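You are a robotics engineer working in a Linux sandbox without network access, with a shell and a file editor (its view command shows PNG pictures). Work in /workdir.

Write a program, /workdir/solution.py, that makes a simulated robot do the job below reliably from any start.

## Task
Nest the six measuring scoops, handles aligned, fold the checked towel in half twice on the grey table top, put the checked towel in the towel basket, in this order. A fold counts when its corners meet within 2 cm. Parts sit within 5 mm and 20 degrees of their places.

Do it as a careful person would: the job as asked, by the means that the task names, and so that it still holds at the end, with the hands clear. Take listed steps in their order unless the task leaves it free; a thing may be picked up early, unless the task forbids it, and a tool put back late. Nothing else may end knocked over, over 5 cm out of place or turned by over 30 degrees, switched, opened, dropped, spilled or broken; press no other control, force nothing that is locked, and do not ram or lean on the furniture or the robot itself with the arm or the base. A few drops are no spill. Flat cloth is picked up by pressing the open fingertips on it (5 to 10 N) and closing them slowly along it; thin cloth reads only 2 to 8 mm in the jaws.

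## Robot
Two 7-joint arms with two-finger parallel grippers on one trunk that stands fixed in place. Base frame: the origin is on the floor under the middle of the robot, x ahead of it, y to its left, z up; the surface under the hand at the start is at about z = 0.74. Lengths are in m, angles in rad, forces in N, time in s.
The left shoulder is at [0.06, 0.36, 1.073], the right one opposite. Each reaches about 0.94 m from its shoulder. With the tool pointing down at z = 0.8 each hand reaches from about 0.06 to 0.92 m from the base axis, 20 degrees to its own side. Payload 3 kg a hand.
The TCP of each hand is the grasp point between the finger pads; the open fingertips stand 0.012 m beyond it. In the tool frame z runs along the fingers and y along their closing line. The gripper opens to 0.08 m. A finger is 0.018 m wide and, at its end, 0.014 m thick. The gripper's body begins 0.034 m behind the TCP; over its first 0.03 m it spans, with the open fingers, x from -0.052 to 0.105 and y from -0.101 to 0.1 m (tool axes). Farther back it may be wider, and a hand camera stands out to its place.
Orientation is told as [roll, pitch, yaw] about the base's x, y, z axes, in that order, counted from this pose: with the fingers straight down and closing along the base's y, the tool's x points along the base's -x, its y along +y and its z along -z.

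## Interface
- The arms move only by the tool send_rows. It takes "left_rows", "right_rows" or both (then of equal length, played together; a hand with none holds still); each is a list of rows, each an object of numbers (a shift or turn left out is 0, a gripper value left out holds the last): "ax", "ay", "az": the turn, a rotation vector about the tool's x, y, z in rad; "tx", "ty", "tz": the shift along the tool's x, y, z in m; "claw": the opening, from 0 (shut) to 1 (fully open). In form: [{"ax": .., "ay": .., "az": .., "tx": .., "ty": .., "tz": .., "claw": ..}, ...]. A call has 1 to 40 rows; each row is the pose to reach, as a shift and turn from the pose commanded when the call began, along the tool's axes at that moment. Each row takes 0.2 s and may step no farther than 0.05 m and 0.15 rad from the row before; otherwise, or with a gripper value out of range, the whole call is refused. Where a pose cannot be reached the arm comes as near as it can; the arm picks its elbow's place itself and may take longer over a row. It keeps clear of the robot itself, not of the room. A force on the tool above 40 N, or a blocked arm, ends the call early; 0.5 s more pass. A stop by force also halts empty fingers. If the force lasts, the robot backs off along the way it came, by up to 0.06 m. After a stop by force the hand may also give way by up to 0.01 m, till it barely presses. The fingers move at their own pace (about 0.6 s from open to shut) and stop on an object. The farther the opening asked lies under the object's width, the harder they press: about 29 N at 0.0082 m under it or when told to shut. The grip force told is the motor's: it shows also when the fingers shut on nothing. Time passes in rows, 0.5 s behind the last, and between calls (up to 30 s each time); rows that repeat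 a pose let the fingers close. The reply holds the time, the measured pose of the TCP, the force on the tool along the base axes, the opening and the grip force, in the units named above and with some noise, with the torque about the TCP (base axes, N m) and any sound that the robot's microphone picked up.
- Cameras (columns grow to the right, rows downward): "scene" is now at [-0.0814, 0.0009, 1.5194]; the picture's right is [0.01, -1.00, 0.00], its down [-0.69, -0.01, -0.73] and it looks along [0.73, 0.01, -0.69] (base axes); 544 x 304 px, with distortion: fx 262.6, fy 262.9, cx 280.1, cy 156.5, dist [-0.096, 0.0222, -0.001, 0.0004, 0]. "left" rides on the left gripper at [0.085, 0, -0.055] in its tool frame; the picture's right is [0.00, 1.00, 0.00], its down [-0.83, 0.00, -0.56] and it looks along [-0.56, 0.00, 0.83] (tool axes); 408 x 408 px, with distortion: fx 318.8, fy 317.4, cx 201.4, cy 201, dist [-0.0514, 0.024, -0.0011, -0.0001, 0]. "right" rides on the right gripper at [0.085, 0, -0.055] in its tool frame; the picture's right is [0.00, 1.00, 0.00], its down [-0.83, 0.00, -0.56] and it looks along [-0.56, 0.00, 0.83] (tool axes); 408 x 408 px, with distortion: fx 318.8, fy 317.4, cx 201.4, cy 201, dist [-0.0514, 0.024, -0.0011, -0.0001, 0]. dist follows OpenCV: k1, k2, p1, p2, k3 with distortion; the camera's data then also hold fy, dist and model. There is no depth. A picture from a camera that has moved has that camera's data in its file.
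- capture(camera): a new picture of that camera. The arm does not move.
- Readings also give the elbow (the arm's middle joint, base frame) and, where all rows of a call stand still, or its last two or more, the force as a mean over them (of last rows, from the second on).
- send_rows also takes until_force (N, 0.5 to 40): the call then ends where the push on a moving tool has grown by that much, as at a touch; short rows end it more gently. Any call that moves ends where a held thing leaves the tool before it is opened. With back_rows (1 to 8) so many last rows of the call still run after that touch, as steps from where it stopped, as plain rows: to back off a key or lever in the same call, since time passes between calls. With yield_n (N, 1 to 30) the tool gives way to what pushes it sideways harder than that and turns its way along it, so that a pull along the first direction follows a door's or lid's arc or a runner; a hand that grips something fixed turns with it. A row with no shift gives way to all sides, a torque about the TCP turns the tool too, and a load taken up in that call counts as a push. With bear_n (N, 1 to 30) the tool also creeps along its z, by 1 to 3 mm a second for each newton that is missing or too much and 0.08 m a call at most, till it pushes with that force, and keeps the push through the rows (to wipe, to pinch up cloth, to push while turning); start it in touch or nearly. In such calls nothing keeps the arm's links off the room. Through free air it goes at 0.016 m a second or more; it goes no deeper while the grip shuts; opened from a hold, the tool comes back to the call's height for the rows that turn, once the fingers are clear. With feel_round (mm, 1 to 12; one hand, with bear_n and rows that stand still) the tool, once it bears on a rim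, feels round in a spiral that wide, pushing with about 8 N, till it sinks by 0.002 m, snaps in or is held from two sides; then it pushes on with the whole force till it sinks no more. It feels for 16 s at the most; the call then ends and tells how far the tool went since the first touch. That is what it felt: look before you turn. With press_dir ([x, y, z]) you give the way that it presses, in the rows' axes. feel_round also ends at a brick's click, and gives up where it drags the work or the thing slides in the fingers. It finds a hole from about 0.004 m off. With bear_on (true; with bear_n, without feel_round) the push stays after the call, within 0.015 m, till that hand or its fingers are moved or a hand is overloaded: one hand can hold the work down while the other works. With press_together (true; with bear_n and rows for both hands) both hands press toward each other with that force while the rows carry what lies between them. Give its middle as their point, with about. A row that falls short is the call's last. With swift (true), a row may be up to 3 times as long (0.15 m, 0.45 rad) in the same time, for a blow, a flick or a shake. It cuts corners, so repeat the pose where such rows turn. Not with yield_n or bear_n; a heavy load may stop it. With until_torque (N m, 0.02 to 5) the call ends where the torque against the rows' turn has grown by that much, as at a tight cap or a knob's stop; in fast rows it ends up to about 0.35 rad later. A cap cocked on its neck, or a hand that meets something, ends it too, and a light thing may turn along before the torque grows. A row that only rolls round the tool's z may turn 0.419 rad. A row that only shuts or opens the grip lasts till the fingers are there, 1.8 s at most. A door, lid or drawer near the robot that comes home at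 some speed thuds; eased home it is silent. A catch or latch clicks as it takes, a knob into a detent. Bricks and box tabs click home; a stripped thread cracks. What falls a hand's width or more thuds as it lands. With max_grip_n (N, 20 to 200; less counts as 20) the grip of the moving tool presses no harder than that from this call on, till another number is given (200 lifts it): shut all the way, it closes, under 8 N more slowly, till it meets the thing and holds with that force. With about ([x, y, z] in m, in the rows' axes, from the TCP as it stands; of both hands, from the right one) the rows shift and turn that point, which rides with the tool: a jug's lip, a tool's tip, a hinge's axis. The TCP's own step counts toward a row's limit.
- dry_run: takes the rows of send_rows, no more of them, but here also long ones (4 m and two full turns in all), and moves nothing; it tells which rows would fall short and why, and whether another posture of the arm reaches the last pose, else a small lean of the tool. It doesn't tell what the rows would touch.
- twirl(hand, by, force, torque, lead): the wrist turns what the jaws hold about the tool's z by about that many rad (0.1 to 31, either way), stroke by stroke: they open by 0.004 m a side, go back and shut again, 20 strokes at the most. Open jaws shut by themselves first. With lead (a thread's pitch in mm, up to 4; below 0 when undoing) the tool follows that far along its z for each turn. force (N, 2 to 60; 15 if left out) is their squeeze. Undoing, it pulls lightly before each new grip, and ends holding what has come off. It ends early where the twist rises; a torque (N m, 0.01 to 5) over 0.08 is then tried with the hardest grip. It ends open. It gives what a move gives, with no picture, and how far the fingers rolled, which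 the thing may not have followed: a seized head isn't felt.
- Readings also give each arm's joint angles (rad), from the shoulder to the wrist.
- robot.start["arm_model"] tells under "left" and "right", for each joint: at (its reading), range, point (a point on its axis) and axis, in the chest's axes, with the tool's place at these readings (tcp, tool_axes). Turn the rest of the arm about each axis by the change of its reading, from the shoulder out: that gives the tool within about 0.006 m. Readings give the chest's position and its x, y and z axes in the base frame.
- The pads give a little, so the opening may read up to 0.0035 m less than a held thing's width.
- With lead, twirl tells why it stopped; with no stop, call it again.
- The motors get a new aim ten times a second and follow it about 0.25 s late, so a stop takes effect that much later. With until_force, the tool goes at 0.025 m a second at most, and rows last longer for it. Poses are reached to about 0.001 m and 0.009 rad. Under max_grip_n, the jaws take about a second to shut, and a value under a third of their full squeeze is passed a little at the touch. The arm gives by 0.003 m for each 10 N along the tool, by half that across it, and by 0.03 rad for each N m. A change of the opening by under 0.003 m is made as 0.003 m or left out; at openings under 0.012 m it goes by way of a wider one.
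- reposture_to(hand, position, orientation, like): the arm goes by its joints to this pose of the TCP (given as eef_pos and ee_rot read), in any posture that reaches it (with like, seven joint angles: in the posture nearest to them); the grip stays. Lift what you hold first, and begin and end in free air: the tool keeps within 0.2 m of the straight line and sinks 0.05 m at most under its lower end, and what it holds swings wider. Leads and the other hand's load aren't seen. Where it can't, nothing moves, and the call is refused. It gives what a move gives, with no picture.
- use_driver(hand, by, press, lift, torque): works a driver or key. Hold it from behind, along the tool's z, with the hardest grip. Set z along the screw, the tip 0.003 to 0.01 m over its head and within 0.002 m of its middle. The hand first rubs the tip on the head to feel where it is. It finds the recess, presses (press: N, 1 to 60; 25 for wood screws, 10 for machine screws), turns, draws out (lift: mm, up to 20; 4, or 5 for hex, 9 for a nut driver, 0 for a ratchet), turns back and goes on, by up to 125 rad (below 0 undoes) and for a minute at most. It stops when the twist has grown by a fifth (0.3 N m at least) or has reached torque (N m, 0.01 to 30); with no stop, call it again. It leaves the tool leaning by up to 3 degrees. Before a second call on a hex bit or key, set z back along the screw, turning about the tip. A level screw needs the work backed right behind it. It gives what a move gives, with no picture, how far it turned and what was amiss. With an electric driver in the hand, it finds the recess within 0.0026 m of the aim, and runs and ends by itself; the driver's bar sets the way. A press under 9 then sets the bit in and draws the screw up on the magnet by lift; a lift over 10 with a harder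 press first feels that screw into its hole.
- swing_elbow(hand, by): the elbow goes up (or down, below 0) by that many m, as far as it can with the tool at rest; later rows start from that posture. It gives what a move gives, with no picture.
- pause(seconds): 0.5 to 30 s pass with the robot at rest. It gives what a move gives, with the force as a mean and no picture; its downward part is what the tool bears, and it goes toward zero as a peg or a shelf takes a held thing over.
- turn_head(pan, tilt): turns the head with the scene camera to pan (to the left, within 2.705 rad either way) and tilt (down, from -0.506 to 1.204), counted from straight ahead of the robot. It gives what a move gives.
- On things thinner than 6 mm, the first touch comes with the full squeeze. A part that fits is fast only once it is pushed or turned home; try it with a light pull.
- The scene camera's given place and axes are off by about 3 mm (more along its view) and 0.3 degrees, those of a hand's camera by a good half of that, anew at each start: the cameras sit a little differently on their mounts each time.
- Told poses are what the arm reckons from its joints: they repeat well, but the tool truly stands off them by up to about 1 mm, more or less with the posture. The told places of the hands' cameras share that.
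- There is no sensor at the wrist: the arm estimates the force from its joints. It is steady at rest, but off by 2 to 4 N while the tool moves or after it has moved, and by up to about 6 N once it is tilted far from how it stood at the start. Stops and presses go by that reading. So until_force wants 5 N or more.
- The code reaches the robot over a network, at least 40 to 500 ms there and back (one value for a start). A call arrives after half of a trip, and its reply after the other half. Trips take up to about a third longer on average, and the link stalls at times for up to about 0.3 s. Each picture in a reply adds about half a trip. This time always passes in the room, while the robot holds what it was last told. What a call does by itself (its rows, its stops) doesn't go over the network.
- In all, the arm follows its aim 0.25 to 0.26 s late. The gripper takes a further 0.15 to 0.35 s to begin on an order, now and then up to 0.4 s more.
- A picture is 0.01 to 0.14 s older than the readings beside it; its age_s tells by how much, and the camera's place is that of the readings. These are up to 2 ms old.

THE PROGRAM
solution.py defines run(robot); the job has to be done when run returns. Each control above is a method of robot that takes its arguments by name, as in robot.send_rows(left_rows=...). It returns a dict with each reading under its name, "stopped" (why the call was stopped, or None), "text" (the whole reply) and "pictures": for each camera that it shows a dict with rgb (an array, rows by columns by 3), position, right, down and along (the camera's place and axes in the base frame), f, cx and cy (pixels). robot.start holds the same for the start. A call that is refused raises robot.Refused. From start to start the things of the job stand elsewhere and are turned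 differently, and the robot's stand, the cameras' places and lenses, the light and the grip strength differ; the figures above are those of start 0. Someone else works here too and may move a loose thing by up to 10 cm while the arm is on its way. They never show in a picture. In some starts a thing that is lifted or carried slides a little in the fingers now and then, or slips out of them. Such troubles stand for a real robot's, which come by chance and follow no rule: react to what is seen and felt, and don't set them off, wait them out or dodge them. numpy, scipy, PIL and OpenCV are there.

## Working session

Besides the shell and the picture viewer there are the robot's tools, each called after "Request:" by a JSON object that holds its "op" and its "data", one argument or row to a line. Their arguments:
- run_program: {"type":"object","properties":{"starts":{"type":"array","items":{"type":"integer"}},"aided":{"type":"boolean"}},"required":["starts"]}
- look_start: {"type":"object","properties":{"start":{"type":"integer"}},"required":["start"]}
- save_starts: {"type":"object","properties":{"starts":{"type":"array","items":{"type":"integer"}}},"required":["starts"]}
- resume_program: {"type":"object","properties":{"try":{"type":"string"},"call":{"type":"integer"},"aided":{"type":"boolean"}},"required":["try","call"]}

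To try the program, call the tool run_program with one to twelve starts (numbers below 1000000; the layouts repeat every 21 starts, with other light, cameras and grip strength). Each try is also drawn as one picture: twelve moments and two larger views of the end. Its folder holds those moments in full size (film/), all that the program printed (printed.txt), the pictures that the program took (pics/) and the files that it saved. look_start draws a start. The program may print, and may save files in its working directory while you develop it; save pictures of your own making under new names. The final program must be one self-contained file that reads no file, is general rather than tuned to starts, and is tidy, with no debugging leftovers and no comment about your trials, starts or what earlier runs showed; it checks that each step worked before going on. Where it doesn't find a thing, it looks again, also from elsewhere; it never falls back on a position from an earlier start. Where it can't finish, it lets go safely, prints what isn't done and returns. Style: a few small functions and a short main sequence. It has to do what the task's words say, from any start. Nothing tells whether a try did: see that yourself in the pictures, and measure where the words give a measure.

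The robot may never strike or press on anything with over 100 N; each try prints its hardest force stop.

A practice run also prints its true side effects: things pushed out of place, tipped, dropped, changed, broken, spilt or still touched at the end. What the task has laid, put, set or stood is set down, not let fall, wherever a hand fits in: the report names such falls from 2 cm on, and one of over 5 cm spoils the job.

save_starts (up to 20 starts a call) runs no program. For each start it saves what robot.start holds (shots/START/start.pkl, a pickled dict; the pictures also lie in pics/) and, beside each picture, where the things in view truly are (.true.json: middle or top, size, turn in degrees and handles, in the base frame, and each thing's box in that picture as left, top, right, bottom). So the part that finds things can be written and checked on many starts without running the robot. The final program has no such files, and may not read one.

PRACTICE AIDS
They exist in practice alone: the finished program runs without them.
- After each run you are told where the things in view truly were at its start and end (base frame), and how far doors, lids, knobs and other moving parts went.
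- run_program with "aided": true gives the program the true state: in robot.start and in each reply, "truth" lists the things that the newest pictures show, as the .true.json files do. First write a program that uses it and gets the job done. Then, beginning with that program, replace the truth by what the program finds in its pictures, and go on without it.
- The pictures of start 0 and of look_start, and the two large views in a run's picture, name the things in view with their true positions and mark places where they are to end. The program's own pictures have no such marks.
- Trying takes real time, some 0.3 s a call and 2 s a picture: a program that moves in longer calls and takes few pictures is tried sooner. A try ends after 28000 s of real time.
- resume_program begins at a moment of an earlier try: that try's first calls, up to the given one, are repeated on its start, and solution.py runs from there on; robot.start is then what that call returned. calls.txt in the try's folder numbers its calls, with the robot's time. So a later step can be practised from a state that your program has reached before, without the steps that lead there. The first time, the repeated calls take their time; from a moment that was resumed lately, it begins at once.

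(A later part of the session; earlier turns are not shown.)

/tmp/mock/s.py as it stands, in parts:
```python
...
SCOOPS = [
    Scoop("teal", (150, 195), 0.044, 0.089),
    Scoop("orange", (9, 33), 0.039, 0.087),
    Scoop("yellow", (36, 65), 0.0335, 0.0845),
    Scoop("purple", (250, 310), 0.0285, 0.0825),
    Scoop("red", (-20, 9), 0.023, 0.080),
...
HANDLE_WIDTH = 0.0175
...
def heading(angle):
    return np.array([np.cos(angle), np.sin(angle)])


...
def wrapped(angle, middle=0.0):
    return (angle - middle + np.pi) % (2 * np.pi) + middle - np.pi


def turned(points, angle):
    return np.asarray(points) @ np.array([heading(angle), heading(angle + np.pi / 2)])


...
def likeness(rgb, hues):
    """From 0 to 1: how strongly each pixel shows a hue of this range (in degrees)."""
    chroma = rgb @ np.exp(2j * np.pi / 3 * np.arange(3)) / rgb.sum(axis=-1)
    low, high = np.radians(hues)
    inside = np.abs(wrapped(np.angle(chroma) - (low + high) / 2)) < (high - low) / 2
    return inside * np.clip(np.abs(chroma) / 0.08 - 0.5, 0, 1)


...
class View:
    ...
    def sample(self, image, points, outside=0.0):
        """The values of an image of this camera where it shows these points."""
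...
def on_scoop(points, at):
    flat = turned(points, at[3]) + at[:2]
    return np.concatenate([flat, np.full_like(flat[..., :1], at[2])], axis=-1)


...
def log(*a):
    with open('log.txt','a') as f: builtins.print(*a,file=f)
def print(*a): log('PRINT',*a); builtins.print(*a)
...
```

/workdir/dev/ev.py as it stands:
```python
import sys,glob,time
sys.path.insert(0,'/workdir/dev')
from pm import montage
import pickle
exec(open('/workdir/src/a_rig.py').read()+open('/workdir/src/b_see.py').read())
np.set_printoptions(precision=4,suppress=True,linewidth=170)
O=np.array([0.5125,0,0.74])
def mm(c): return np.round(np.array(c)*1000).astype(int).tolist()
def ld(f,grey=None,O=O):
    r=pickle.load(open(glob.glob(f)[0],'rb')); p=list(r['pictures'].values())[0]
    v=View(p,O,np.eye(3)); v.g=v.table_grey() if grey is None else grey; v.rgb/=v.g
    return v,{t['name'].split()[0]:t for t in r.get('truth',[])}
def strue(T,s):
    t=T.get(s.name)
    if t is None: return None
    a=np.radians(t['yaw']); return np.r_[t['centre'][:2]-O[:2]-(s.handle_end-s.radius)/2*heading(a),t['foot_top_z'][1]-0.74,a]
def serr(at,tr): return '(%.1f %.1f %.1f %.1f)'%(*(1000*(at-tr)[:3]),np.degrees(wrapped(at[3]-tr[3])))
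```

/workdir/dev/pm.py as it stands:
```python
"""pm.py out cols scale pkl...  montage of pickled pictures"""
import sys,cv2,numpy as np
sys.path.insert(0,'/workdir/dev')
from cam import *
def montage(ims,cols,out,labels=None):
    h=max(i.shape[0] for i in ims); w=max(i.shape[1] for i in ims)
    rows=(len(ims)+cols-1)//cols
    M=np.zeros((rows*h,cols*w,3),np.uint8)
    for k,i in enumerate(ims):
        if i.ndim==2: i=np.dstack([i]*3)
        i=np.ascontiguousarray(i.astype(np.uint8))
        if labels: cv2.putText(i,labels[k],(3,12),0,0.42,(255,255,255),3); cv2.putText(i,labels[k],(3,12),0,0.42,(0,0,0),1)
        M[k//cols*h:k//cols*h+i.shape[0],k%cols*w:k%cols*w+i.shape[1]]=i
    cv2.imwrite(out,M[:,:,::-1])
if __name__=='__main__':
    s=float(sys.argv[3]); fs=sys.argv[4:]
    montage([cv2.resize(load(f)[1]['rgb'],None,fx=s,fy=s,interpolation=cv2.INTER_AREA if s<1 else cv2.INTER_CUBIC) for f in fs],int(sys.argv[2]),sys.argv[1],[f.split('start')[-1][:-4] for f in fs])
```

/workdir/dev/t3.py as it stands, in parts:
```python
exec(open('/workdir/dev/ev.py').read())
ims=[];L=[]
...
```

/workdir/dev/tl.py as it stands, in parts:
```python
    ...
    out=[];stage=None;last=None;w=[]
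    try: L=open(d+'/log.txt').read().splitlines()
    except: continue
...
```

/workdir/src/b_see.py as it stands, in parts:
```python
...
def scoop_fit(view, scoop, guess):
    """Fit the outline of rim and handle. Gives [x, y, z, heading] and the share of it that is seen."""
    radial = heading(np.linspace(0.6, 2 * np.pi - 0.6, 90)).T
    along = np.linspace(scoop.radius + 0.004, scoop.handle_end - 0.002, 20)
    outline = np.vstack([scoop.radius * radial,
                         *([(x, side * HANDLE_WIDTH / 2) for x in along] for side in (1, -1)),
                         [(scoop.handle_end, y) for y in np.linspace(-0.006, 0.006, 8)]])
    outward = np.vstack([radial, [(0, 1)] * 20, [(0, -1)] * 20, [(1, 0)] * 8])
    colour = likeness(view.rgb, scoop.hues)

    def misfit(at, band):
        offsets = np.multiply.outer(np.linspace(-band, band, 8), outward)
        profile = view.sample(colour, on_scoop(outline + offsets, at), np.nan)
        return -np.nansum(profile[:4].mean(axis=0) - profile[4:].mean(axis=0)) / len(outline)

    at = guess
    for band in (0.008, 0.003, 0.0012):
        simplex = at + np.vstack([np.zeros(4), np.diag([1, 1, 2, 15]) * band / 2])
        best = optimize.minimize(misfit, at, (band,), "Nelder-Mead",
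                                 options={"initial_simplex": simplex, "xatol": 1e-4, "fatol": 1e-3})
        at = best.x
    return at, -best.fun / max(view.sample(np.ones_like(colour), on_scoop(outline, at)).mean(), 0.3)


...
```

View /tmp/m.png

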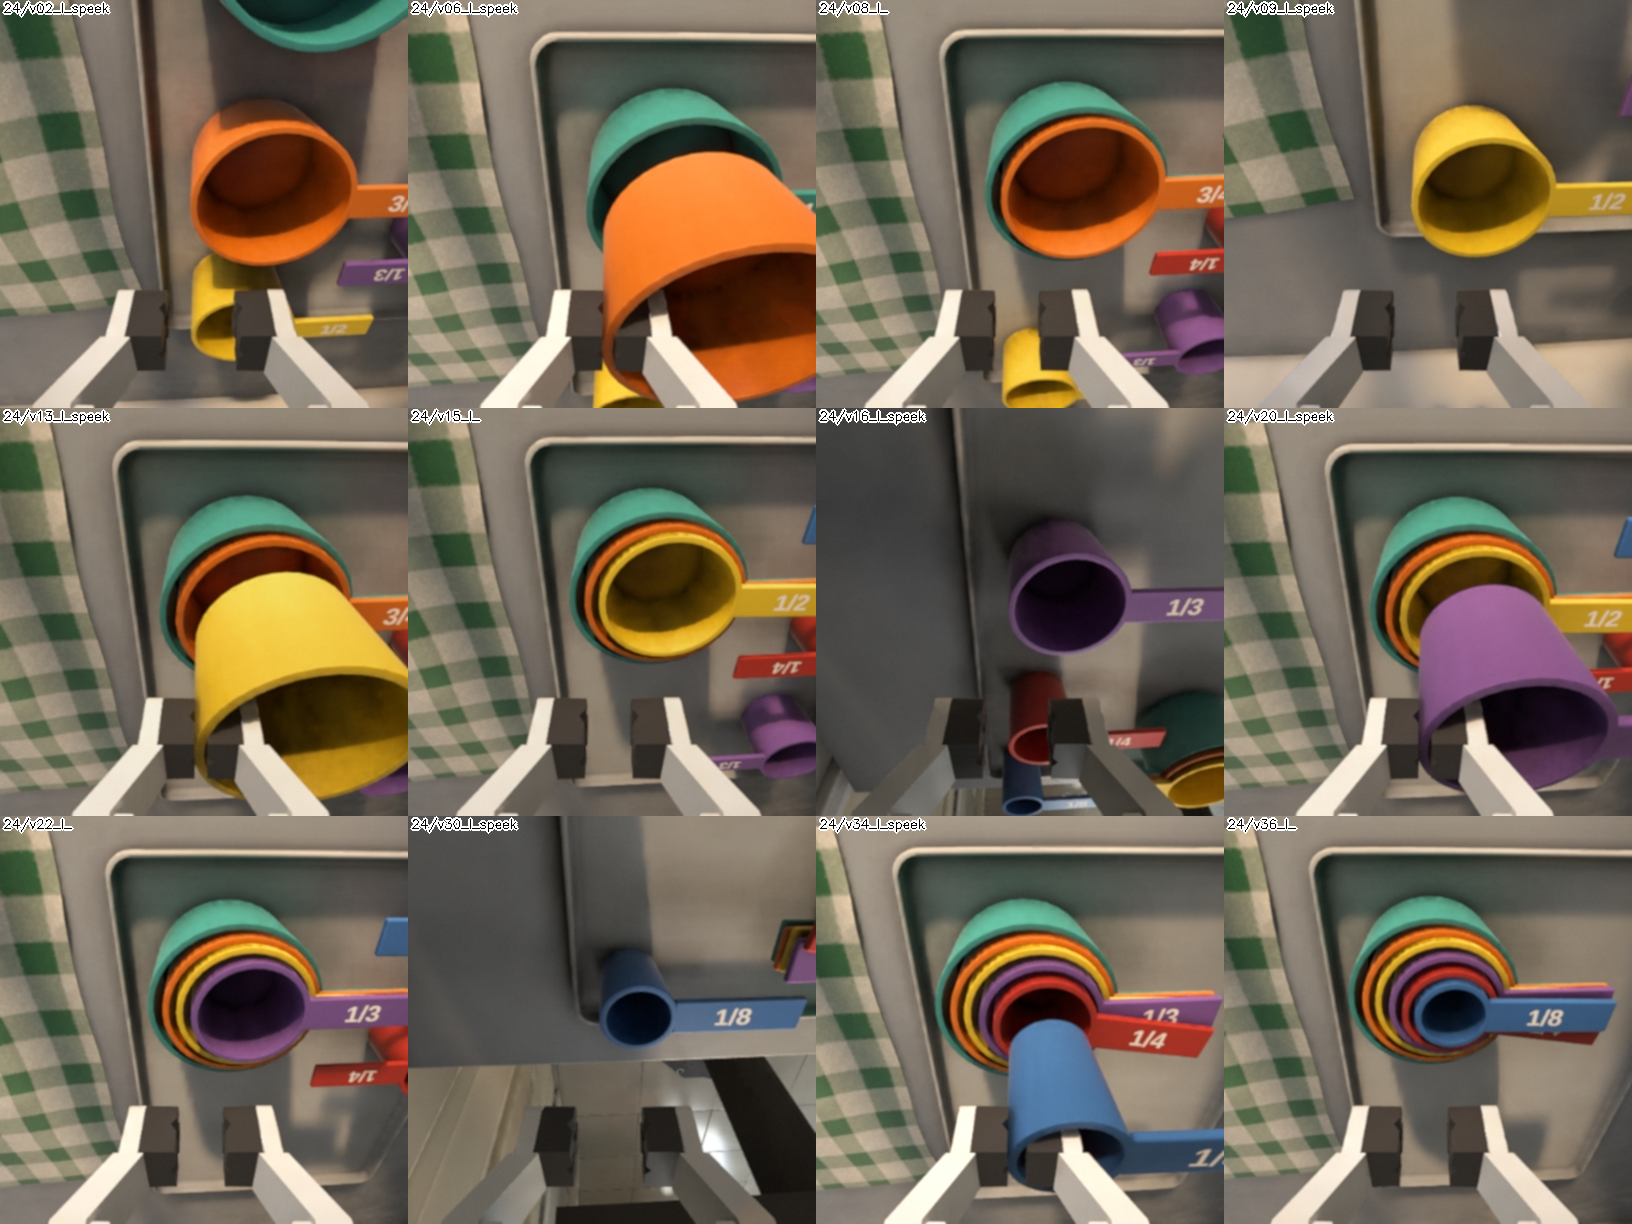

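View /tmp/m2.png

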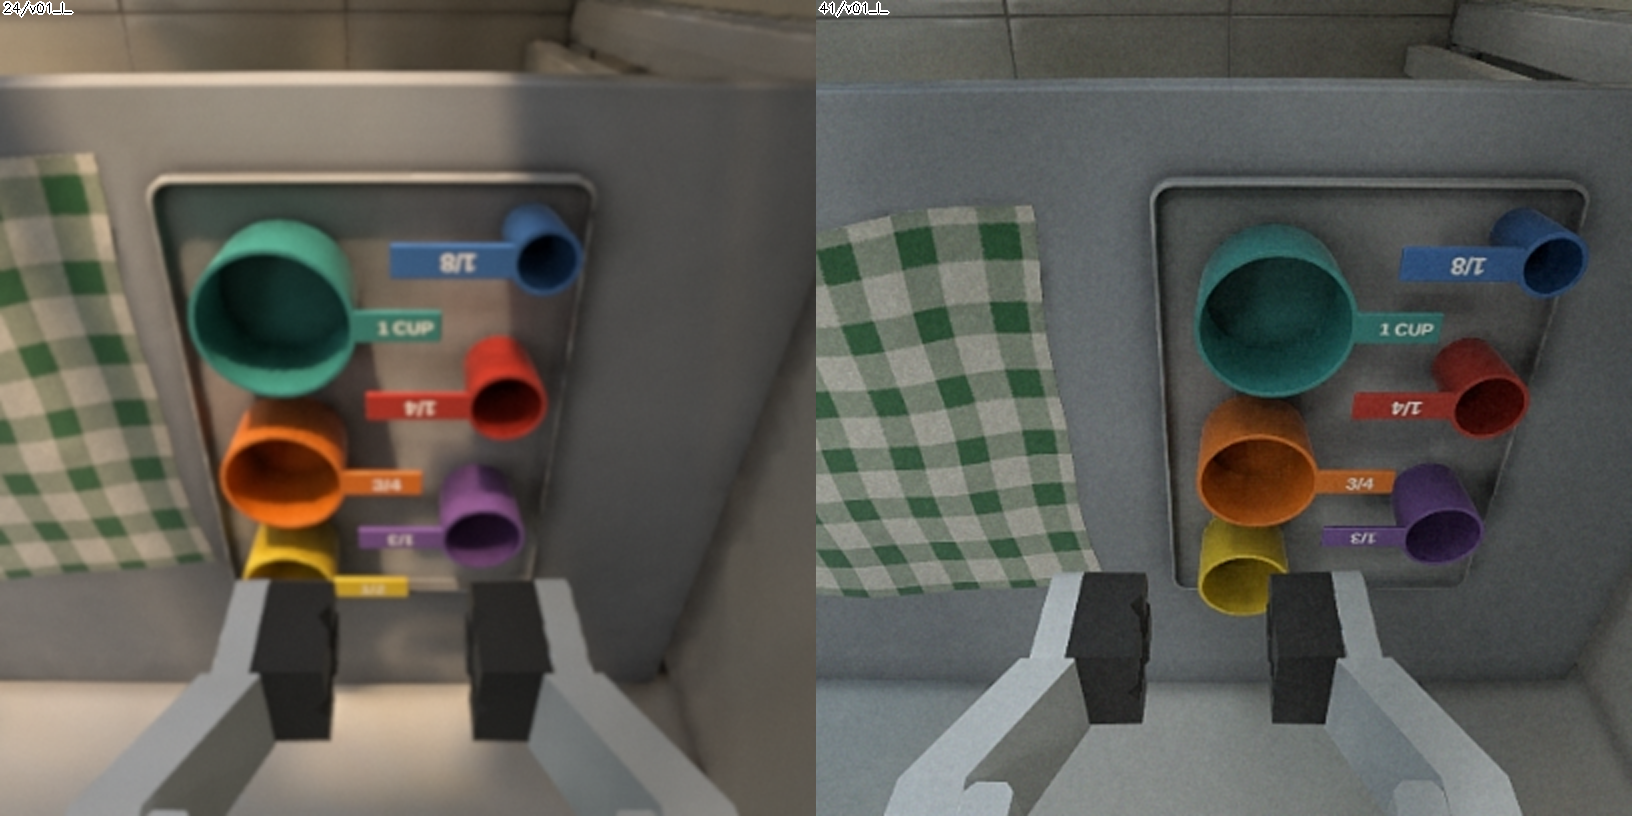

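```bash
cd /workdir && cp -r src /tmp/src_before_pinch && sed -i 's/v=View(p,O,np.eye(3))/v=View(p,O)/' dev/ev.py && cat > dev/e16.py <<'EOF'
exec(open('/workdir/dev/ev.py').read())
CUP_HEIGHT=0.05; TAPER=0.05
def colour_of(view,pile,held=None):
    colour=sum(likeness(view.rgb,s.hues) for s in pile)
    if held: colour[ndimage.binary_dilation(likeness(view.rgb,held.hues)>0.5,iterations=3)]=np.nan
    return colour
def fit2(view,colour,scoop,guess,wall,freez=True,handle=True):
    radial = heading(np.linspace(0.6, 2 * np.pi - 0.6, 90)).T
    along = np.linspace(scoop.radius + 0.004, scoop.handle_end - 0.002, 20)
    outline = np.vstack([scoop.radius * radial,
                         *([(x, side * HANDLE_WIDTH / 2) for x in along] for side in (1, -1)),
                         [(scoop.handle_end, y) for y in np.linspace(-0.006, 0.006, 8)]])
    outward = np.vstack([radial, [(0, 1)] * 20, [(0, -1)] * 20, [(1, 0)] * 8])
    depth=np.r_[[wall]*90,[0.003]*48]
    if not handle: outline,outward,depth=outline[:90],outward[:90],depth[:90]
    eye=turned(view.place[:2]-guess[:2],-guess[3])
    depth=depth*(np.sum((eye-outline)*outward,axis=1)>TAPER*(view.place[2]-guess[2]))
    outline=outline-TAPER*depth[:,None]*outward
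    def contrast(at,band):
        offsets = np.multiply.outer(np.linspace(-band, band, 8), outward)
        profile = view.sample(colour, on_scoop(outline + offsets, at)-np.outer(depth,[0,0,1]), np.nan)
        return profile[:4].mean(axis=0) - profile[4:].mean(axis=0)
    def misfit(at,band):
        return -np.nansum(contrast(at,band))/len(outline)+(0 if freez else 1e4*(at[2]-guess[2])**2)
    at = guess
    for band in (0.008, 0.003, 0.0012):
        simplex = at + np.vstack([np.zeros(4), np.diag([1, 1, 2, 15]) * band / 2])
        best = optimize.minimize(misfit, at, (band,), "Nelder-Mead", options={"initial_simplex": simplex, "xatol": 1e-4, "fatol": 1e-3})
        at = best.x
    c=contrast(at,0.002)
    return at, np.nansum(c)/max(np.isfinite(c).sum(),0.3*len(c)), np.isfinite(c).mean()
if __name__=='__main__':
  rng=np.random.default_rng(0)
  for d in sorted(glob.glob('/workdir/runs/030_*')):
    g=ld(d+'/v01*')[0].g; print(d)
    L=open(d+'/log.txt').read().splitlines()
    for l in L:
        w=l.split()
        if len(w)<3 or w[1] not in('hover','over','down'): continue
        s=[s for s in SCOOPS if s.name==w[0]][0]; k=SCOOPS.index(s); n=int(w[2])+(w[1]=='down')
        try: v,T=ld(d+'/v%02d*'%n,g)
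        except IndexError: continue
        def go(tag,col,sc,wall,handle=True):
            tr=strue(T,sc)
            if tr is None: return tag+' none'
            o=tag
            for fz in (True,False):
                at,q,vis=fit2(v,col,sc,tr+[*rng.normal(0,0.003,2),0,rng.normal(0,.05)],wall,fz,handle); o+=' %s q%.2f'%(serr(at,tr),q)
            return o+' v%.2f'%vis
        if w[1]=='hover': print(' ',n,w[0],go('lone',colour_of(v,[s]),s,0.05))
        if w[1]=='over': print(' ',n,w[0],go('nestH',colour_of(v,SCOOPS[:k],s),SCOOPS[0],0.05,False),'|',go('held',colour_of(v,[s]),s,0.05))
        if w[1]=='down': print(' ',n,w[0],go('nest',colour_of(v,SCOOPS[:k+1]),SCOOPS[0],0.05,False),'|',go('top',colour_of(v,[s]),s,0.004))
EOF
time python3 dev/e16.py
```

```text
/workdir/runs/030_start24
  2 orange lone (-3.2 -2.2 4.7 -0.5) q0.52 (-1.1 -0.5 2.4 -0.2) q0.41 v0.80
  6 orange nestH (-0.7 -0.4 -4.4 2.3) q0.70 (-1.5 -1.4 -0.2 0.4) q0.72 v0.58 | held (-2.6 -2.1 1.7 -3.8) q0.61 (-2.7 -1.9 1.7 -0.2) q0.62 v0.59
  8 orange nest (-3.2 -0.3 3.9 6.1) q0.65 (-1.6 -0.9 0.9 6.9) q0.55 v1.00 | top (-3.8 -3.0 5.0 -1.0) q0.74 (-2.9 -2.8 2.2 -1.8) q0.63 v0.84
  9 yellow lone (-4.2 -2.0 5.4 -0.3) q0.82 (-2.5 -2.3 1.7 -1.4) q0.57 v0.88
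  13 yellow nestH (-2.7 -0.6 2.4 8.2) q0.69 (-2.2 -0.9 0.7 8.9) q0.70 v0.48 | held (-2.3 -2.1 1.7 9.8) q0.70 (-2.1 -2.2 1.4 10.6) q0.69 v0.63
  15 yellow nest (-3.0 -0.8 3.4 4.2) q0.64 (-1.3 -1.2 0.8 3.4) q0.57 v1.00 | top (-2.8 -3.4 4.1 -0.0) q0.86 (-2.5 -3.2 3.4 -0.1) q0.84 v0.87
  16 purple lone (-0.1 -1.0 -1.6 -0.9) q0.51 (0.6 -1.1 -0.1 -0.5) q0.49 v0.91
  20 purple nestH (-3.0 -0.6 2.9 4.6) q0.71 (-1.8 -1.3 0.4 -0.6) q0.67 v0.70 | held (0.1 -0.8 0.4 22.1) q0.59 (0.1 -0.9 0.4 3.2) q0.60 v0.67
  22 purple nest (-2.9 -0.8 2.7 4.7) q0.67 (-2.4 -1.0 1.9 0.3) q0.66 v1.00 | top (-0.6 -1.6 -0.8 -1.5) q0.79 (-0.7 -1.7 -0.6 -1.5) q0.78 v0.93
  23 red lone (3.0 0.4 4.0 0.2) q0.83 (2.3 0.1 3.0 0.0) q0.81 v0.95
  27 red nestH (-3.1 -0.6 2.8 -1.8) q0.70 (-2.3 -1.2 1.2 2.5) q0.68 v0.72 | held (-2.1 -2.1 1.9 -0.4) q0.70 (-1.6 -2.2 1.4 -1.5) q0.69 v0.75
  29 red nest (-3.0 -1.0 2.5 -0.3) q0.68 (-2.6 -1.1 1.9 3.1) q0.68 v1.00 | top (-7.1 -3.6 8.6 -0.8) q0.80 (-3.5 -3.7 1.4 -1.7) q0.59 v1.00
  30 blue lone (0.4 -0.6 -0.7 0.0) q0.75 (0.7 -0.7 -0.2 0.0) q0.76 v1.00
  34 blue nestH (-2.5 -1.2 2.1 -0.8) q0.68 (-2.1 -1.4 1.3 0.3) q0.66 v0.76 | held (-0.1 -1.0 0.7 -0.9) q0.64 (-0.0 -1.0 0.6 -1.0) q0.64 v0.78
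  36 blue nest (-3.0 -1.0 2.3 5.7) q0.70 (-2.7 -1.1 1.8 5.1) q0.69 v1.00 | top (-2.4 -2.5 2.2 -0.3) q0.91 (-2.1 -2.4 1.6 -0.4) q0.91 v1.00
/workdir/runs/030_start41
  2 orange lone (0.6 -1.7 -1.8 0.8) q0.80 (0.3 -1.7 -1.5 0.8) q0.80 v0.84
  6 orange nestH (1.8 -0.5 -3.7 -6.2) q0.78 (1.2 -0.5 -1.4 0.5) q0.75 v0.58 | held (1.6 -0.4 -3.6 3.4) q0.73 (1.2 -0.3 -3.3 -4.3) q0.72 v0.60
  8 orange nest (2.6 -1.7 -6.1 10.3) q0.67 (1.2 -1.1 -2.6 3.9) q0.55 v1.00 | top (0.3 -1.6 -2.1 -0.9) q0.88 (0.1 -1.7 -1.8 -0.8) q0.88 v0.86
  9 yellow lone (-0.2 -2.4 -1.0 0.2) q0.83 (-0.3 -2.4 -0.8 0.3) q0.83 v0.88
  13 yellow nestH (1.7 -1.5 -3.4 5.4) q0.72 (1.3 -1.6 -2.0 -6.3) q0.70 v0.47 | held (2.5 -1.6 -3.6 3.4) q0.73 (2.2 -1.6 -3.4 0.7) q0.72 v0.64
  15 yellow nest (2.3 -2.1 -5.5 -0.5) q0.68 (1.4 -1.6 -2.8 5.8) q0.57 v1.00 | top (-3.0 -2.3 1.0 -1.2) q0.78 (-2.9 -2.3 0.8 -1.2) q0.78 v0.88
  16 purple lone (-4.6 2.2 -8.7 -0.8) q0.48 (2.9 2.9 -0.7 -3.1) q0.35 v0.93
  20 purple nestH (1.8 -1.6 -3.3 -3.8) q0.77 (1.4 -1.4 -2.0 -2.1) q0.73 v0.68 | held (3.6 -0.4 -4.8 -0.4) q0.63 (1.1 -1.0 -0.4 8.9) q0.43 v0.67
  22 purple nest (1.7 -1.7 -3.5 -4.7) q0.62 (1.2 -1.7 -2.8 8.2) q0.59 v1.00 | top (1.7 -1.5 -4.3 -1.2) q0.80 (0.8 -1.7 -3.1 -1.1) q0.77 v0.96
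  23 red lone (-1.6 3.1 -2.0 0.6) q0.84 (-1.3 3.1 -1.6 0.6) q0.84 v1.00
  27 red nestH (1.5 -2.1 -3.8 2.9) q0.74 (1.1 -1.7 -2.2 2.5) q0.72 v0.69 | held (2.1 -1.3 -3.5 1.3) q0.73 (1.6 -1.2 -3.0 1.5) q0.72 v0.75
  29 red nest (1.7 -1.7 -3.6 2.3) q0.62 (1.4 -1.7 -3.0 0.0) q0.61 v1.00 | top (-3.7 -2.6 4.1 -0.6) q0.77 (-2.2 -2.3 2.0 -0.5) q0.75 v1.00
  30 blue lone (-4.1 2.3 -6.6 0.3) q0.69 (-1.8 2.2 -2.9 0.4) q0.65 v1.00
  34 blue nestH (1.6 -1.8 -3.5 -1.8) q0.72 (1.2 -1.6 -2.4 2.0) q0.68 v0.77 | held (6.7 -0.3 -9.0 -4.7) q0.50 (0.9 -0.8 -0.7 5.9) q0.50 v0.79
  36 blue nest (1.4 -1.8 -3.6 4.6) q0.62 (1.1 -1.8 -3.0 2.9) q0.61 v1.00 | top (1.2 -1.9 -3.6 -0.2) q0.91 (0.6 -2.1 -2.7 -0.2) q0.89 v1.00
/workdir/runs/030_start44
  2 orange lone (-0.3 -1.4 3.6 -0.1) q0.79 (0.3 -1.4 2.4 -0.5) q0.75 v0.81
  6 orange nestH (1.0 -0.6 1.4 1.9) q0.84 (1.1 -0.5 0.6 1.9) q0.84 v0.57 | held (0.9 -0.9 2.0 4.0) q0.84 (1.0 -0.9 1.9 0.7) q0.84 v0.49
  8 orange nest (1.0 -0.6 0.7 3.9) q0.75 (1.0 -0.6 0.6 -2.6) q0.76 v1.00 | top (-1.4 -1.5 3.9 -1.3) q0.88 (-0.7 -1.6 2.9 -1.4) q0.86 v0.81
  9 yellow lone (-1.0 -1.0 4.1 -0.4) q0.82 (-0.4 -1.0 3.2 -0.7) q0.79 v0.87
  13 yellow nestH (0.8 -0.7 2.5 2.9) q0.80 (1.2 -0.8 0.4 1.3) q0.76 v0.38 | held (1.1 -0.8 2.1 5.2) q0.73 (1.2 -0.8 2.0 3.3) q0.73 v0.62
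  15 yellow nest (0.8 -0.3 1.2 -1.4) q0.75 (0.9 -0.3 0.9 1.6) q0.75 v1.00 | top (-1.1 -1.6 3.5 -0.3) q0.79 (-0.7 -1.6 2.6 -0.5) q0.76 v0.87
/workdir/runs/030_start47
  2 orange lone (-0.7 1.2 -1.4 0.7) q0.82 (-0.8 1.1 -1.0 0.8) q0.81 v0.81
  6 orange nestH (0.8 2.5 -3.0 -2.3) q0.83 (0.4 2.4 -1.2 2.1) q0.80 v0.57 | held (1.4 2.4 -3.1 -0.9) q0.71 (1.0 2.4 -2.8 3.7) q0.71 v0.60
  8 orange nest (0.8 2.2 -4.1 1.3) q0.75 (0.3 2.2 -3.3 -3.8) q0.74 v1.00 | top (-1.9 1.4 -0.7 -0.4) q0.89 (-1.9 1.4 -0.6 -0.4) q0.89 v0.83
  9 yellow lone (-1.3 1.4 -0.1 0.1) q0.84 (-1.3 1.3 -0.1 0.1) q0.84 v0.86
  13 yellow nestH (0.2 2.3 -1.3 6.4) q0.79 (0.1 2.4 -1.1 2.4) q0.79 v0.46 | held (0.5 1.9 -2.2 1.1) q0.73 (0.3 1.9 -2.1 4.2) q0.73 v0.64
  15 yellow nest (0.4 2.2 -3.4 3.1) q0.72 (0.1 2.2 -2.7 -3.4) q0.71 v1.00 | top (-3.3 1.0 2.6 -0.2) q0.80 (-2.4 1.0 0.6 -0.5) q0.77 v0.87
  16 purple lone (-4.9 -2.1 -8.5 -0.5) q0.52 (1.3 -1.7 -0.7 -1.5) q0.36 v0.91
  20 purple nestH (0.6 2.4 -2.2 3.4) q0.78 (0.4 2.4 -1.5 -9.0) q0.77 v0.69 | held (2.8 3.0 -3.0 0.1) q0.59 (2.6 2.9 -2.7 9.6) q0.55 v0.67
  22 purple nest (0.3 2.1 -3.3 1.0) q0.69 (-0.1 2.0 -2.7 7.5) q0.67 v1.00 | top (1.8 1.7 -4.8 -0.4) q0.82 (0.6 1.6 -3.0 -0.4) q0.78 v0.93
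  23 red lone (-0.7 -0.3 -1.1 0.5) q0.82 (-0.5 -0.3 -0.8 0.5) q0.81 v0.97
  27 red nestH (0.4 2.0 -2.9 0.8) q0.74 (0.2 2.1 -1.5 -6.5) q0.72 v0.71 | held (0.2 2.2 -2.5 1.3) q0.74 (0.0 2.2 -2.4 1.4) q0.73 v0.73
  29 red nest (0.7 2.2 -3.8 -6.1) q0.68 (0.3 2.2 -2.6 5.0) q0.62 v1.00 | top (-1.9 0.3 1.5 -0.3) q0.84 (-1.6 0.4 1.0 -0.3) q0.83 v0.94
  30 blue lone (-3.6 -1.9 -5.5 0.3) q0.76 (-1.6 -2.0 -2.3 0.4) q0.74 v1.00
  34 blue nestH (0.4 2.1 -3.1 3.1) q0.73 (-0.0 2.3 -1.5 -1.5) q0.69 v0.76 | held (2.6 2.6 -3.7 0.3) q0.66 (1.2 2.4 -1.6 3.0) q0.59 v0.78
  36 blue nest (0.7 2.0 -3.8 2.5) q0.65 (0.1 2.2 -2.4 -4.7) q0.63 v1.00 | top (-0.1 1.3 -2.6 -0.3) q0.84 (-1.0 1.1 -1.4 -0.4) q0.83 v1.00
/workdir/runs/030_start49
  2 orange lone (-0.4 -2.1 -1.0 0.9) q0.80 (-0.5 -2.1 -0.8 1.0) q0.80 v0.83
  6 orange nestH (0.8 -1.2 -2.4 -1.9) q0.78 (0.4 -1.3 -0.9 2.9) q0.76 v0.56 | held (0.5 -0.7 -3.0 4.7) q0.71 (0.3 -1.0 -2.8 7.7) q0.70 v0.60
  8 orange nest (0.8 -1.3 -3.3 2.7) q0.73 (0.4 -1.3 -2.6 9.0) q0.70 v1.00 | top (-1.9 -2.0 0.2 -0.4) q0.88 (-1.8 -2.0 0.1 -0.4) q0.88 v0.84
  9 yellow lone (-1.0 -1.9 -0.2 0.3) q0.83 (-1.1 -1.9 -0.1 0.3) q0.83 v0.88
  13 yellow nestH (0.6 -1.1 -1.6 5.1) q0.76 (0.5 -1.0 -1.1 0.2) q0.75 v0.50 | held (0.6 -1.2 -2.4 -0.9) q0.72 (0.5 -1.2 -2.3 3.9) q0.71 v0.64
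  15 yellow nest (0.7 -1.5 -3.2 0.1) q0.72 (0.3 -1.5 -2.5 6.5) q0.70 v1.00 | top (-4.7 -2.3 3.9 -0.1) q0.75 (-2.6 -2.6 0.1 -0.3) q0.69 v0.90
  16 purple lone (-4.0 2.1 -7.1 -0.6) q0.53 (-1.3 1.6 -1.3 0.4) q0.39 v0.93
  20 purple nestH (0.7 -1.4 -3.0 1.5) q0.72 (0.3 -1.4 -2.5 1.4) q0.71 v1.00 | held (5.0 1.2 -5.1 0.2) q0.50 (-2.3 -1.5 -0.7 1.2) q0.42 v0.81
  22 purple nest (0.6 -1.3 -3.2 -0.6) q0.70 (0.2 -1.3 -2.5 2.6) q0.67 v1.00 | top (4.8 2.0 -5.3 0.4) q0.48 (-3.2 -3.0 -0.3 1.7) q0.43 v0.85
  23 red lone (-0.8 3.3 -1.2 0.6) q0.75 (-0.7 3.3 -0.9 0.6) q0.76 v1.00
  27 red nestH (-4.8 20.6 57.5 -16.5) q0.20 (1.8 -4.3 0.0 -19.1) q0.20 v0.12 | held (0.7 -1.5 -2.8 1.3) q0.73 (0.5 -1.5 -2.5 1.7) q0.73 v0.75
  29 red nest (11.5 -32.8 -25.4 -7.8) q0.27 (8.2 -20.9 0.0 -9.2) q0.25 v0.11 | top (-3.3 -3.3 3.5 0.1) q0.84 (-1.8 -3.4 1.1 0.0) q0.81 v1.00
  30 blue lone (-3.3 2.5 -5.3 0.4) q0.71 (-1.5 2.5 -2.4 0.5) q0.69 v1.00
  34 blue nestH (1.1 -1.7 -0.6 -0.9) q0.19 (0.6 -0.9 0.0 -8.0) q0.22 v0.13 | held (3.3 -1.3 -4.4 1.3) q0.64 (1.2 -1.7 -1.2 5.2) q0.51 v0.79
  36 blue nest (1.4 -0.2 23.2 -11.2) q0.20 (1.0 -1.1 -0.0 -16.6) q0.25 v0.13 | top (0.3 -1.9 -2.8 -0.4) q0.87 (-0.3 -2.1 -2.0 -0.4) q0.86 v1.00
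/workdir/runs/030_start52
  2 orange lone (-2.9 -2.3 2.4 0.5) q0.80 (-2.7 -2.2 2.0 0.5) q0.80 v0.83
  6 orange nestH (-1.4 -1.1 0.2 1.7) q0.76 (-1.4 -1.0 0.1 5.6) q0.75 v0.56 | held (-1.4 -1.6 -0.7 -2.3) q0.68 (-1.4 -1.6 -0.6 7.6) q0.67 v0.60
  8 orange nest (-1.7 -1.8 0.1 -1.5) q0.71 (-1.6 -1.8 -0.0 0.3) q0.71 v1.00 | top (-3.8 -2.4 3.2 -0.9) q0.84 (-3.4 -2.4 2.4 -1.1) q0.83 v0.83
  9 yellow lone (-3.5 -2.6 3.1 -0.2) q0.82 (-3.0 -2.5 2.4 -0.4) q0.80 v0.88
  13 yellow nestH (-1.3 -2.4 0.6 4.2) q0.67 (-1.3 -2.2 0.8 4.9) q0.69 v0.42 | held (-2.3 -1.6 1.4 0.9) q0.72 (-2.1 -1.8 1.3 10.1) q0.69 v0.62
  15 yellow nest (-1.6 -2.1 -0.4 1.0) q0.69 (-1.7 -2.1 -0.3 1.0) q0.69 v1.00 | top (-4.1 -3.0 2.6 -0.4) q0.89 (-3.8 -3.0 2.1 -0.4) q0.88 v0.89
real	0m15.018s
user	0m15.031s
sys	0m0.095s
```

```bash
cd /workdir && cat > dev/e17.py <<'EOF'
__name__='x'
exec(open('/workdir/dev/e16.py').read())
ims=[];lab=[]
for st in (24,41,47,49):
    d='/workdir/runs/030_start%d'%st; g=ld(d+'/v01*')[0].g
    for n,k in ((16,3),(30,5)):
        v,T=ld(d+'/v%02d*'%n,g); s=SCOOPS[k]
        im=np.clip(v.rgb*1.5,0,255); c=likeness(v.rgb,s.hues)*255
        ims+= [im[60:300,100:340],c[60:300,100:340]]; lab+=['%d/%d'%(st,n),'']
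montage([cv2.resize(i,None,fx=1.6,fy=1.6) for i in ims],4,'/tmp/m.png',lab)
EOF
python3 dev/e17.py
```

```text
(no output)
```

View /tmp/m.png

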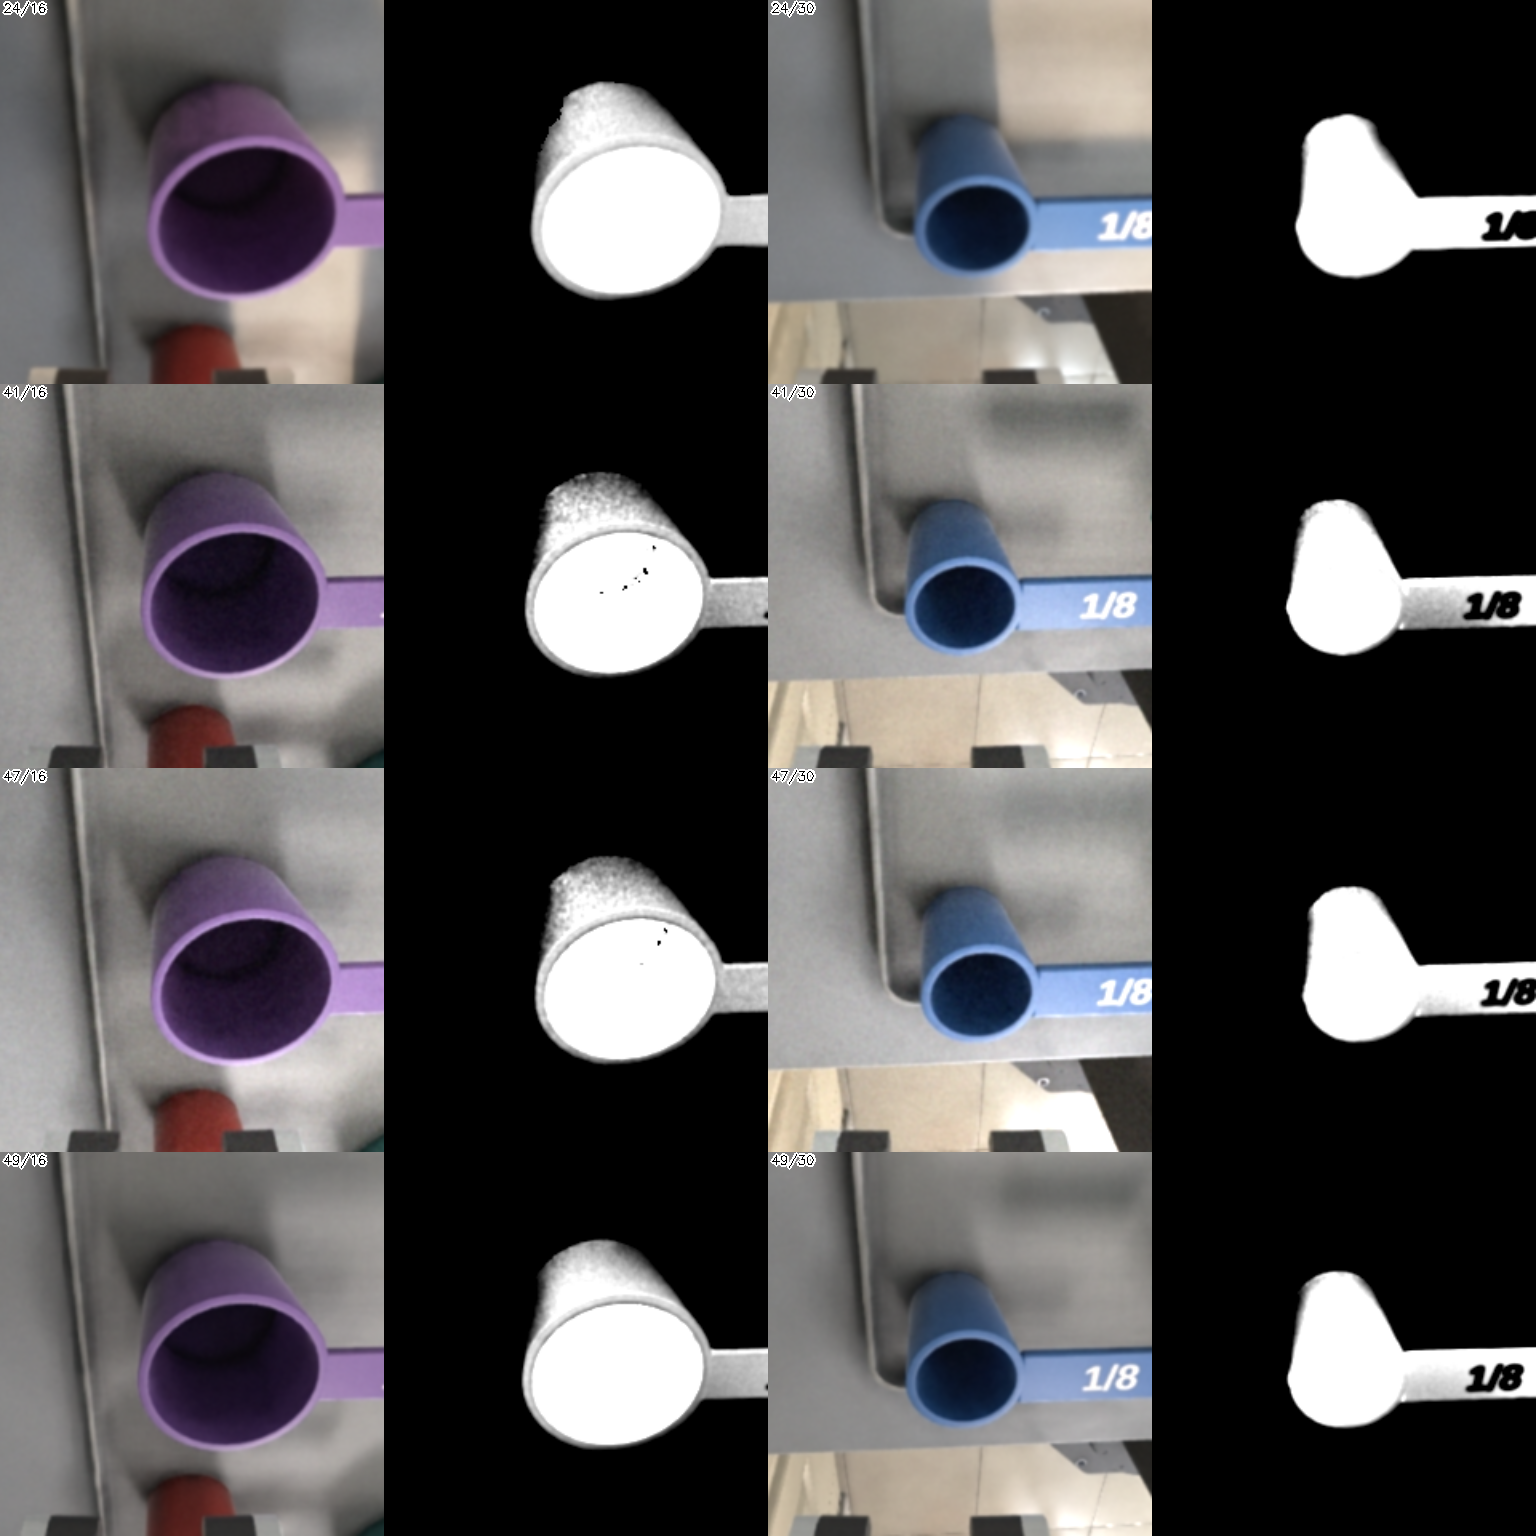

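```bash
cd /workdir && cat > dev/e18.py <<'EOF'
__name__='x'
exec(open('/workdir/dev/e16.py').read())
def like(rgb,hues,th):
    chroma = rgb @ np.exp(2j * np.pi / 3 * np.arange(3)) / rgb.sum(axis=-1)
    low, high = np.radians(hues)
    inside = np.abs(wrapped(np.angle(chroma) - (low + high) / 2)) < (high - low) / 2
    return inside * np.clip(np.abs(chroma) / th - 0.5, 0, 1)
rng=np.random.default_rng(0)
res={}
for d in sorted(glob.glob('/workdir/runs/030_*')):
    g=ld(d+'/v01*')[0].g
    L=open(d+'/log.txt').read().splitlines()
    # camera offset from the first nest fit
    v,T=ld(d+'/v06*',g); tr=strue(T,SCOOPS[0]); off=(fit2(v,colour_of(v,SCOOPS[:1],SCOOPS[1]),SCOOPS[0],tr,0.05,True,False)[0]-tr)[:3]
    for l in L:
        w=l.split()
        if len(w)<3 or w[1] not in('hover','over'): continue
        s=[s for s in SCOOPS if s.name==w[0]][0]; n=int(w[2])
        if '49' in d and n==20: continue
        v,T=ld(d+'/v%02d*'%n,g); tr=strue(T,s)
        flip=v.axes[0][1]<0
        for th in (0.04,0.05,0.06,0.08,0.11,0.14):
            at,q,vis=fit2(v,like(v.rgb,s.hues,th),s,tr+[*rng.normal(0,0.003,2),0,rng.normal(0,.05)],0.05)
            e=(at-tr)[:3]*([-1,-1,1] if flip else 1)-off
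            res.setdefault((w[1],s.name,th),[]).append([*e*1000,q])
for k,v in sorted(res.items()): print(k,np.round(np.mean(v,0),2),np.round(np.std(v,0),2))
EOF
time python3 dev/e18.py
```

```text
('hover', 'blue', 0.04) [-0.04 -0.66  1.54  0.87] [0.66 1.36 1.23 0.01]
('hover', 'blue', 0.05) [ 0.27 -0.54  1.04  0.85] [0.66 1.38 1.25 0.01]
('hover', 'blue', 0.06) [ 0.65 -0.45  0.38  0.82] [0.66 1.42 1.24 0.02]
('hover', 'blue', 0.08) [ 2.15 -0.4  -2.12  0.73] [0.63 1.5  1.17 0.03]
('hover', 'blue', 0.11) [ 3.37 -0.31 -4.36  0.57] [0.5  1.58 1.01 0.03]
('hover', 'blue', 0.14) [ 4.81 -0.41 -7.19  0.43] [0.4  1.6  0.68 0.02]
('hover', 'orange', 0.04) [-2.22 -1.03  3.65  0.62] [0.21 1.12 1.39 0.13]
('hover', 'orange', 0.05) [-1.91 -1.17  3.17  0.68] [0.18 0.58 1.14 0.13]
('hover', 'orange', 0.06) [-1.73 -1.13  2.87  0.72] [0.16 0.47 1.18 0.13]
('hover', 'orange', 0.08) [-1.38 -1.06  2.38  0.76] [0.22 0.22 1.38 0.1 ]
('hover', 'orange', 0.11) [-0.94 -0.91  1.72  0.77] [0.4  0.19 1.6  0.06]
('hover', 'orange', 0.14) [-0.57 -0.7   1.19  0.77] [0.36 0.2  1.58 0.04]
('hover', 'purple', 0.04) [ 0.5  -0.45  0.63  0.79] [0.58 1.45 1.3  0.03]
('hover', 'purple', 0.05) [ 0.98 -0.31 -0.17  0.74] [0.64 1.48 1.35 0.02]
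('hover', 'purple', 0.06) [ 1.38 -0.19 -0.97  0.67] [0.7  1.51 1.47 0.02]
('hover', 'purple', 0.08) [ 2.67 -0.16 -3.86  0.51] [0.76 1.55 1.69 0.02]
('hover', 'purple', 0.11) [  9.24   3.13 -12.51   0.36] [1.02 1.84 1.39 0.01]
('hover', 'purple', 0.14) [ 10.87   3.4  -14.58   0.28] [0.65 1.91 1.04 0.01]
('hover', 'red', 0.04) [-0.89 -1.62  3.23  0.79] [0.67 1.41 1.3  0.01]
('hover', 'red', 0.05) [-0.81 -1.6   3.02  0.8 ] [0.68 1.47 1.34 0.01]
('hover', 'red', 0.06) [-0.68 -1.56  2.79  0.81] [0.63 1.45 1.31 0.01]
('hover', 'red', 0.08) [-0.44 -1.49  2.28  0.81] [0.63 1.47 1.4  0.03]
('hover', 'red', 0.11) [-0.14 -1.31  1.7   0.78] [0.57 1.5  1.37 0.05]
('hover', 'red', 0.14) [ 0.16 -1.13  1.16  0.72] [0.57 1.5  1.35 0.05]
('hover', 'yellow', 0.04) [-2.86 -1.35  4.41  0.74] [0.12 0.6  1.11 0.03]
('hover', 'yellow', 0.05) [-2.61 -1.29  4.04  0.78] [0.15 0.56 1.12 0.01]
('hover', 'yellow', 0.06) [-2.46 -1.2   3.76  0.81] [0.18 0.56 1.18 0.01]
('hover', 'yellow', 0.08) [-2.09 -1.06  3.16  0.82] [0.25 0.54 1.24 0.01]
('hover', 'yellow', 0.11) [-1.55 -0.86  2.31  0.83] [0.43 0.5  1.43 0.  ]
('hover', 'yellow', 0.14) [-1.04 -0.62  1.53  0.82] [0.5  0.53 1.51 0.01]
('over', 'blue', 0.04) [ 1.77 -0.03 -0.47  0.68] [0.34 0.19 1.18 0.02]
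('over', 'blue', 0.05) [ 1.79  0.03 -0.52  0.68] [0.38 0.2  1.2  0.02]
('over', 'blue', 0.06) [ 1.88  0.05 -0.64  0.67] [0.39 0.2  1.23 0.01]
('over', 'blue', 0.08) [ 2.04  0.08 -0.85  0.65] [0.47 0.22 1.33 0.01]
('over', 'blue', 0.11) [ 2.53  0.13 -1.45  0.6 ] [0.48 0.24 1.4  0.03]
('over', 'blue', 0.14) [ 3.12  0.28 -2.15  0.49] [0.89 0.29 1.87 0.04]
('over', 'orange', 0.04) [-0.17 -0.19  0.1   0.69] [0.55 0.41 1.15 0.06]
('over', 'orange', 0.05) [-0.29 -0.12  0.17  0.7 ] [0.55 0.39 1.14 0.06]
('over', 'orange', 0.06) [-0.23 -0.13  0.15  0.71] [0.61 0.37 1.15 0.06]
('over', 'orange', 0.08) [-0.23 -0.19  0.18  0.71] [0.44 0.33 1.11 0.07]
('over', 'orange', 0.11) [-0.16 -0.16  0.15  0.72] [0.52 0.32 1.16 0.07]
('over', 'orange', 0.14) [-0.17 -0.13  0.12  0.74] [0.56 0.3  1.23 0.07]
('over', 'purple', 0.04) [1.46 0.23 0.39 0.72] [0.06 0.3  0.73 0.04]
('over', 'purple', 0.05) [1.55 0.2  0.24 0.7 ] [0.08 0.27 0.78 0.04]
('over', 'purple', 0.06) [1.61 0.25 0.14 0.69] [0.1  0.28 0.83 0.03]
('over', 'purple', 0.08) [ 1.83  0.32 -0.09  0.6 ] [0.19 0.24 0.9  0.02]
('over', 'purple', 0.11) [ 2.04  0.46 -0.33  0.38] [0.25 0.25 0.95 0.02]
('over', 'purple', 0.14) [ 2.55  0.6  -0.99  0.23] [0.71 0.26 1.27 0.01]
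('over', 'red', 0.04) [-0.32 -0.61  0.83  0.72] [0.32 0.26 0.94 0.02]
('over', 'red', 0.05) [-0.23 -0.62  0.71  0.72] [0.4  0.28 1.02 0.01]
('over', 'red', 0.06) [-0.28 -0.57  0.72  0.73] [0.28 0.25 1.02 0.02]
('over', 'red', 0.08) [-0.19 -0.56  0.59  0.72] [0.4  0.28 1.11 0.01]
('over', 'red', 0.11) [-0.06 -0.53  0.41  0.72] [0.34 0.28 1.2  0.01]
('over', 'red', 0.14) [-0.01 -0.48  0.31  0.7 ] [0.37 0.31 1.26 0.02]
('over', 'yellow', 0.04) [-0.23 -0.7   0.94  0.71] [0.44 0.38 0.7  0.02]
('over', 'yellow', 0.05) [-0.24 -0.67  0.88  0.72] [0.48 0.36 0.77 0.02]
('over', 'yellow', 0.06) [-0.26 -0.63  0.89  0.72] [0.58 0.36 0.93 0.02]
('over', 'yellow', 0.08) [-0.18 -0.58  0.73  0.72] [0.5  0.37 0.75 0.01]
('over', 'yellow', 0.11) [ 1.96  0.19 -3.08  0.62] [4.43 1.57 7.64 0.19]
('over', 'yellow', 0.14) [-0.12 -0.43  0.51  0.69] [0.5  0.34 0.8  0.02]
real	0m18.498s
user	0m18.643s
sys	0m0.044s
```

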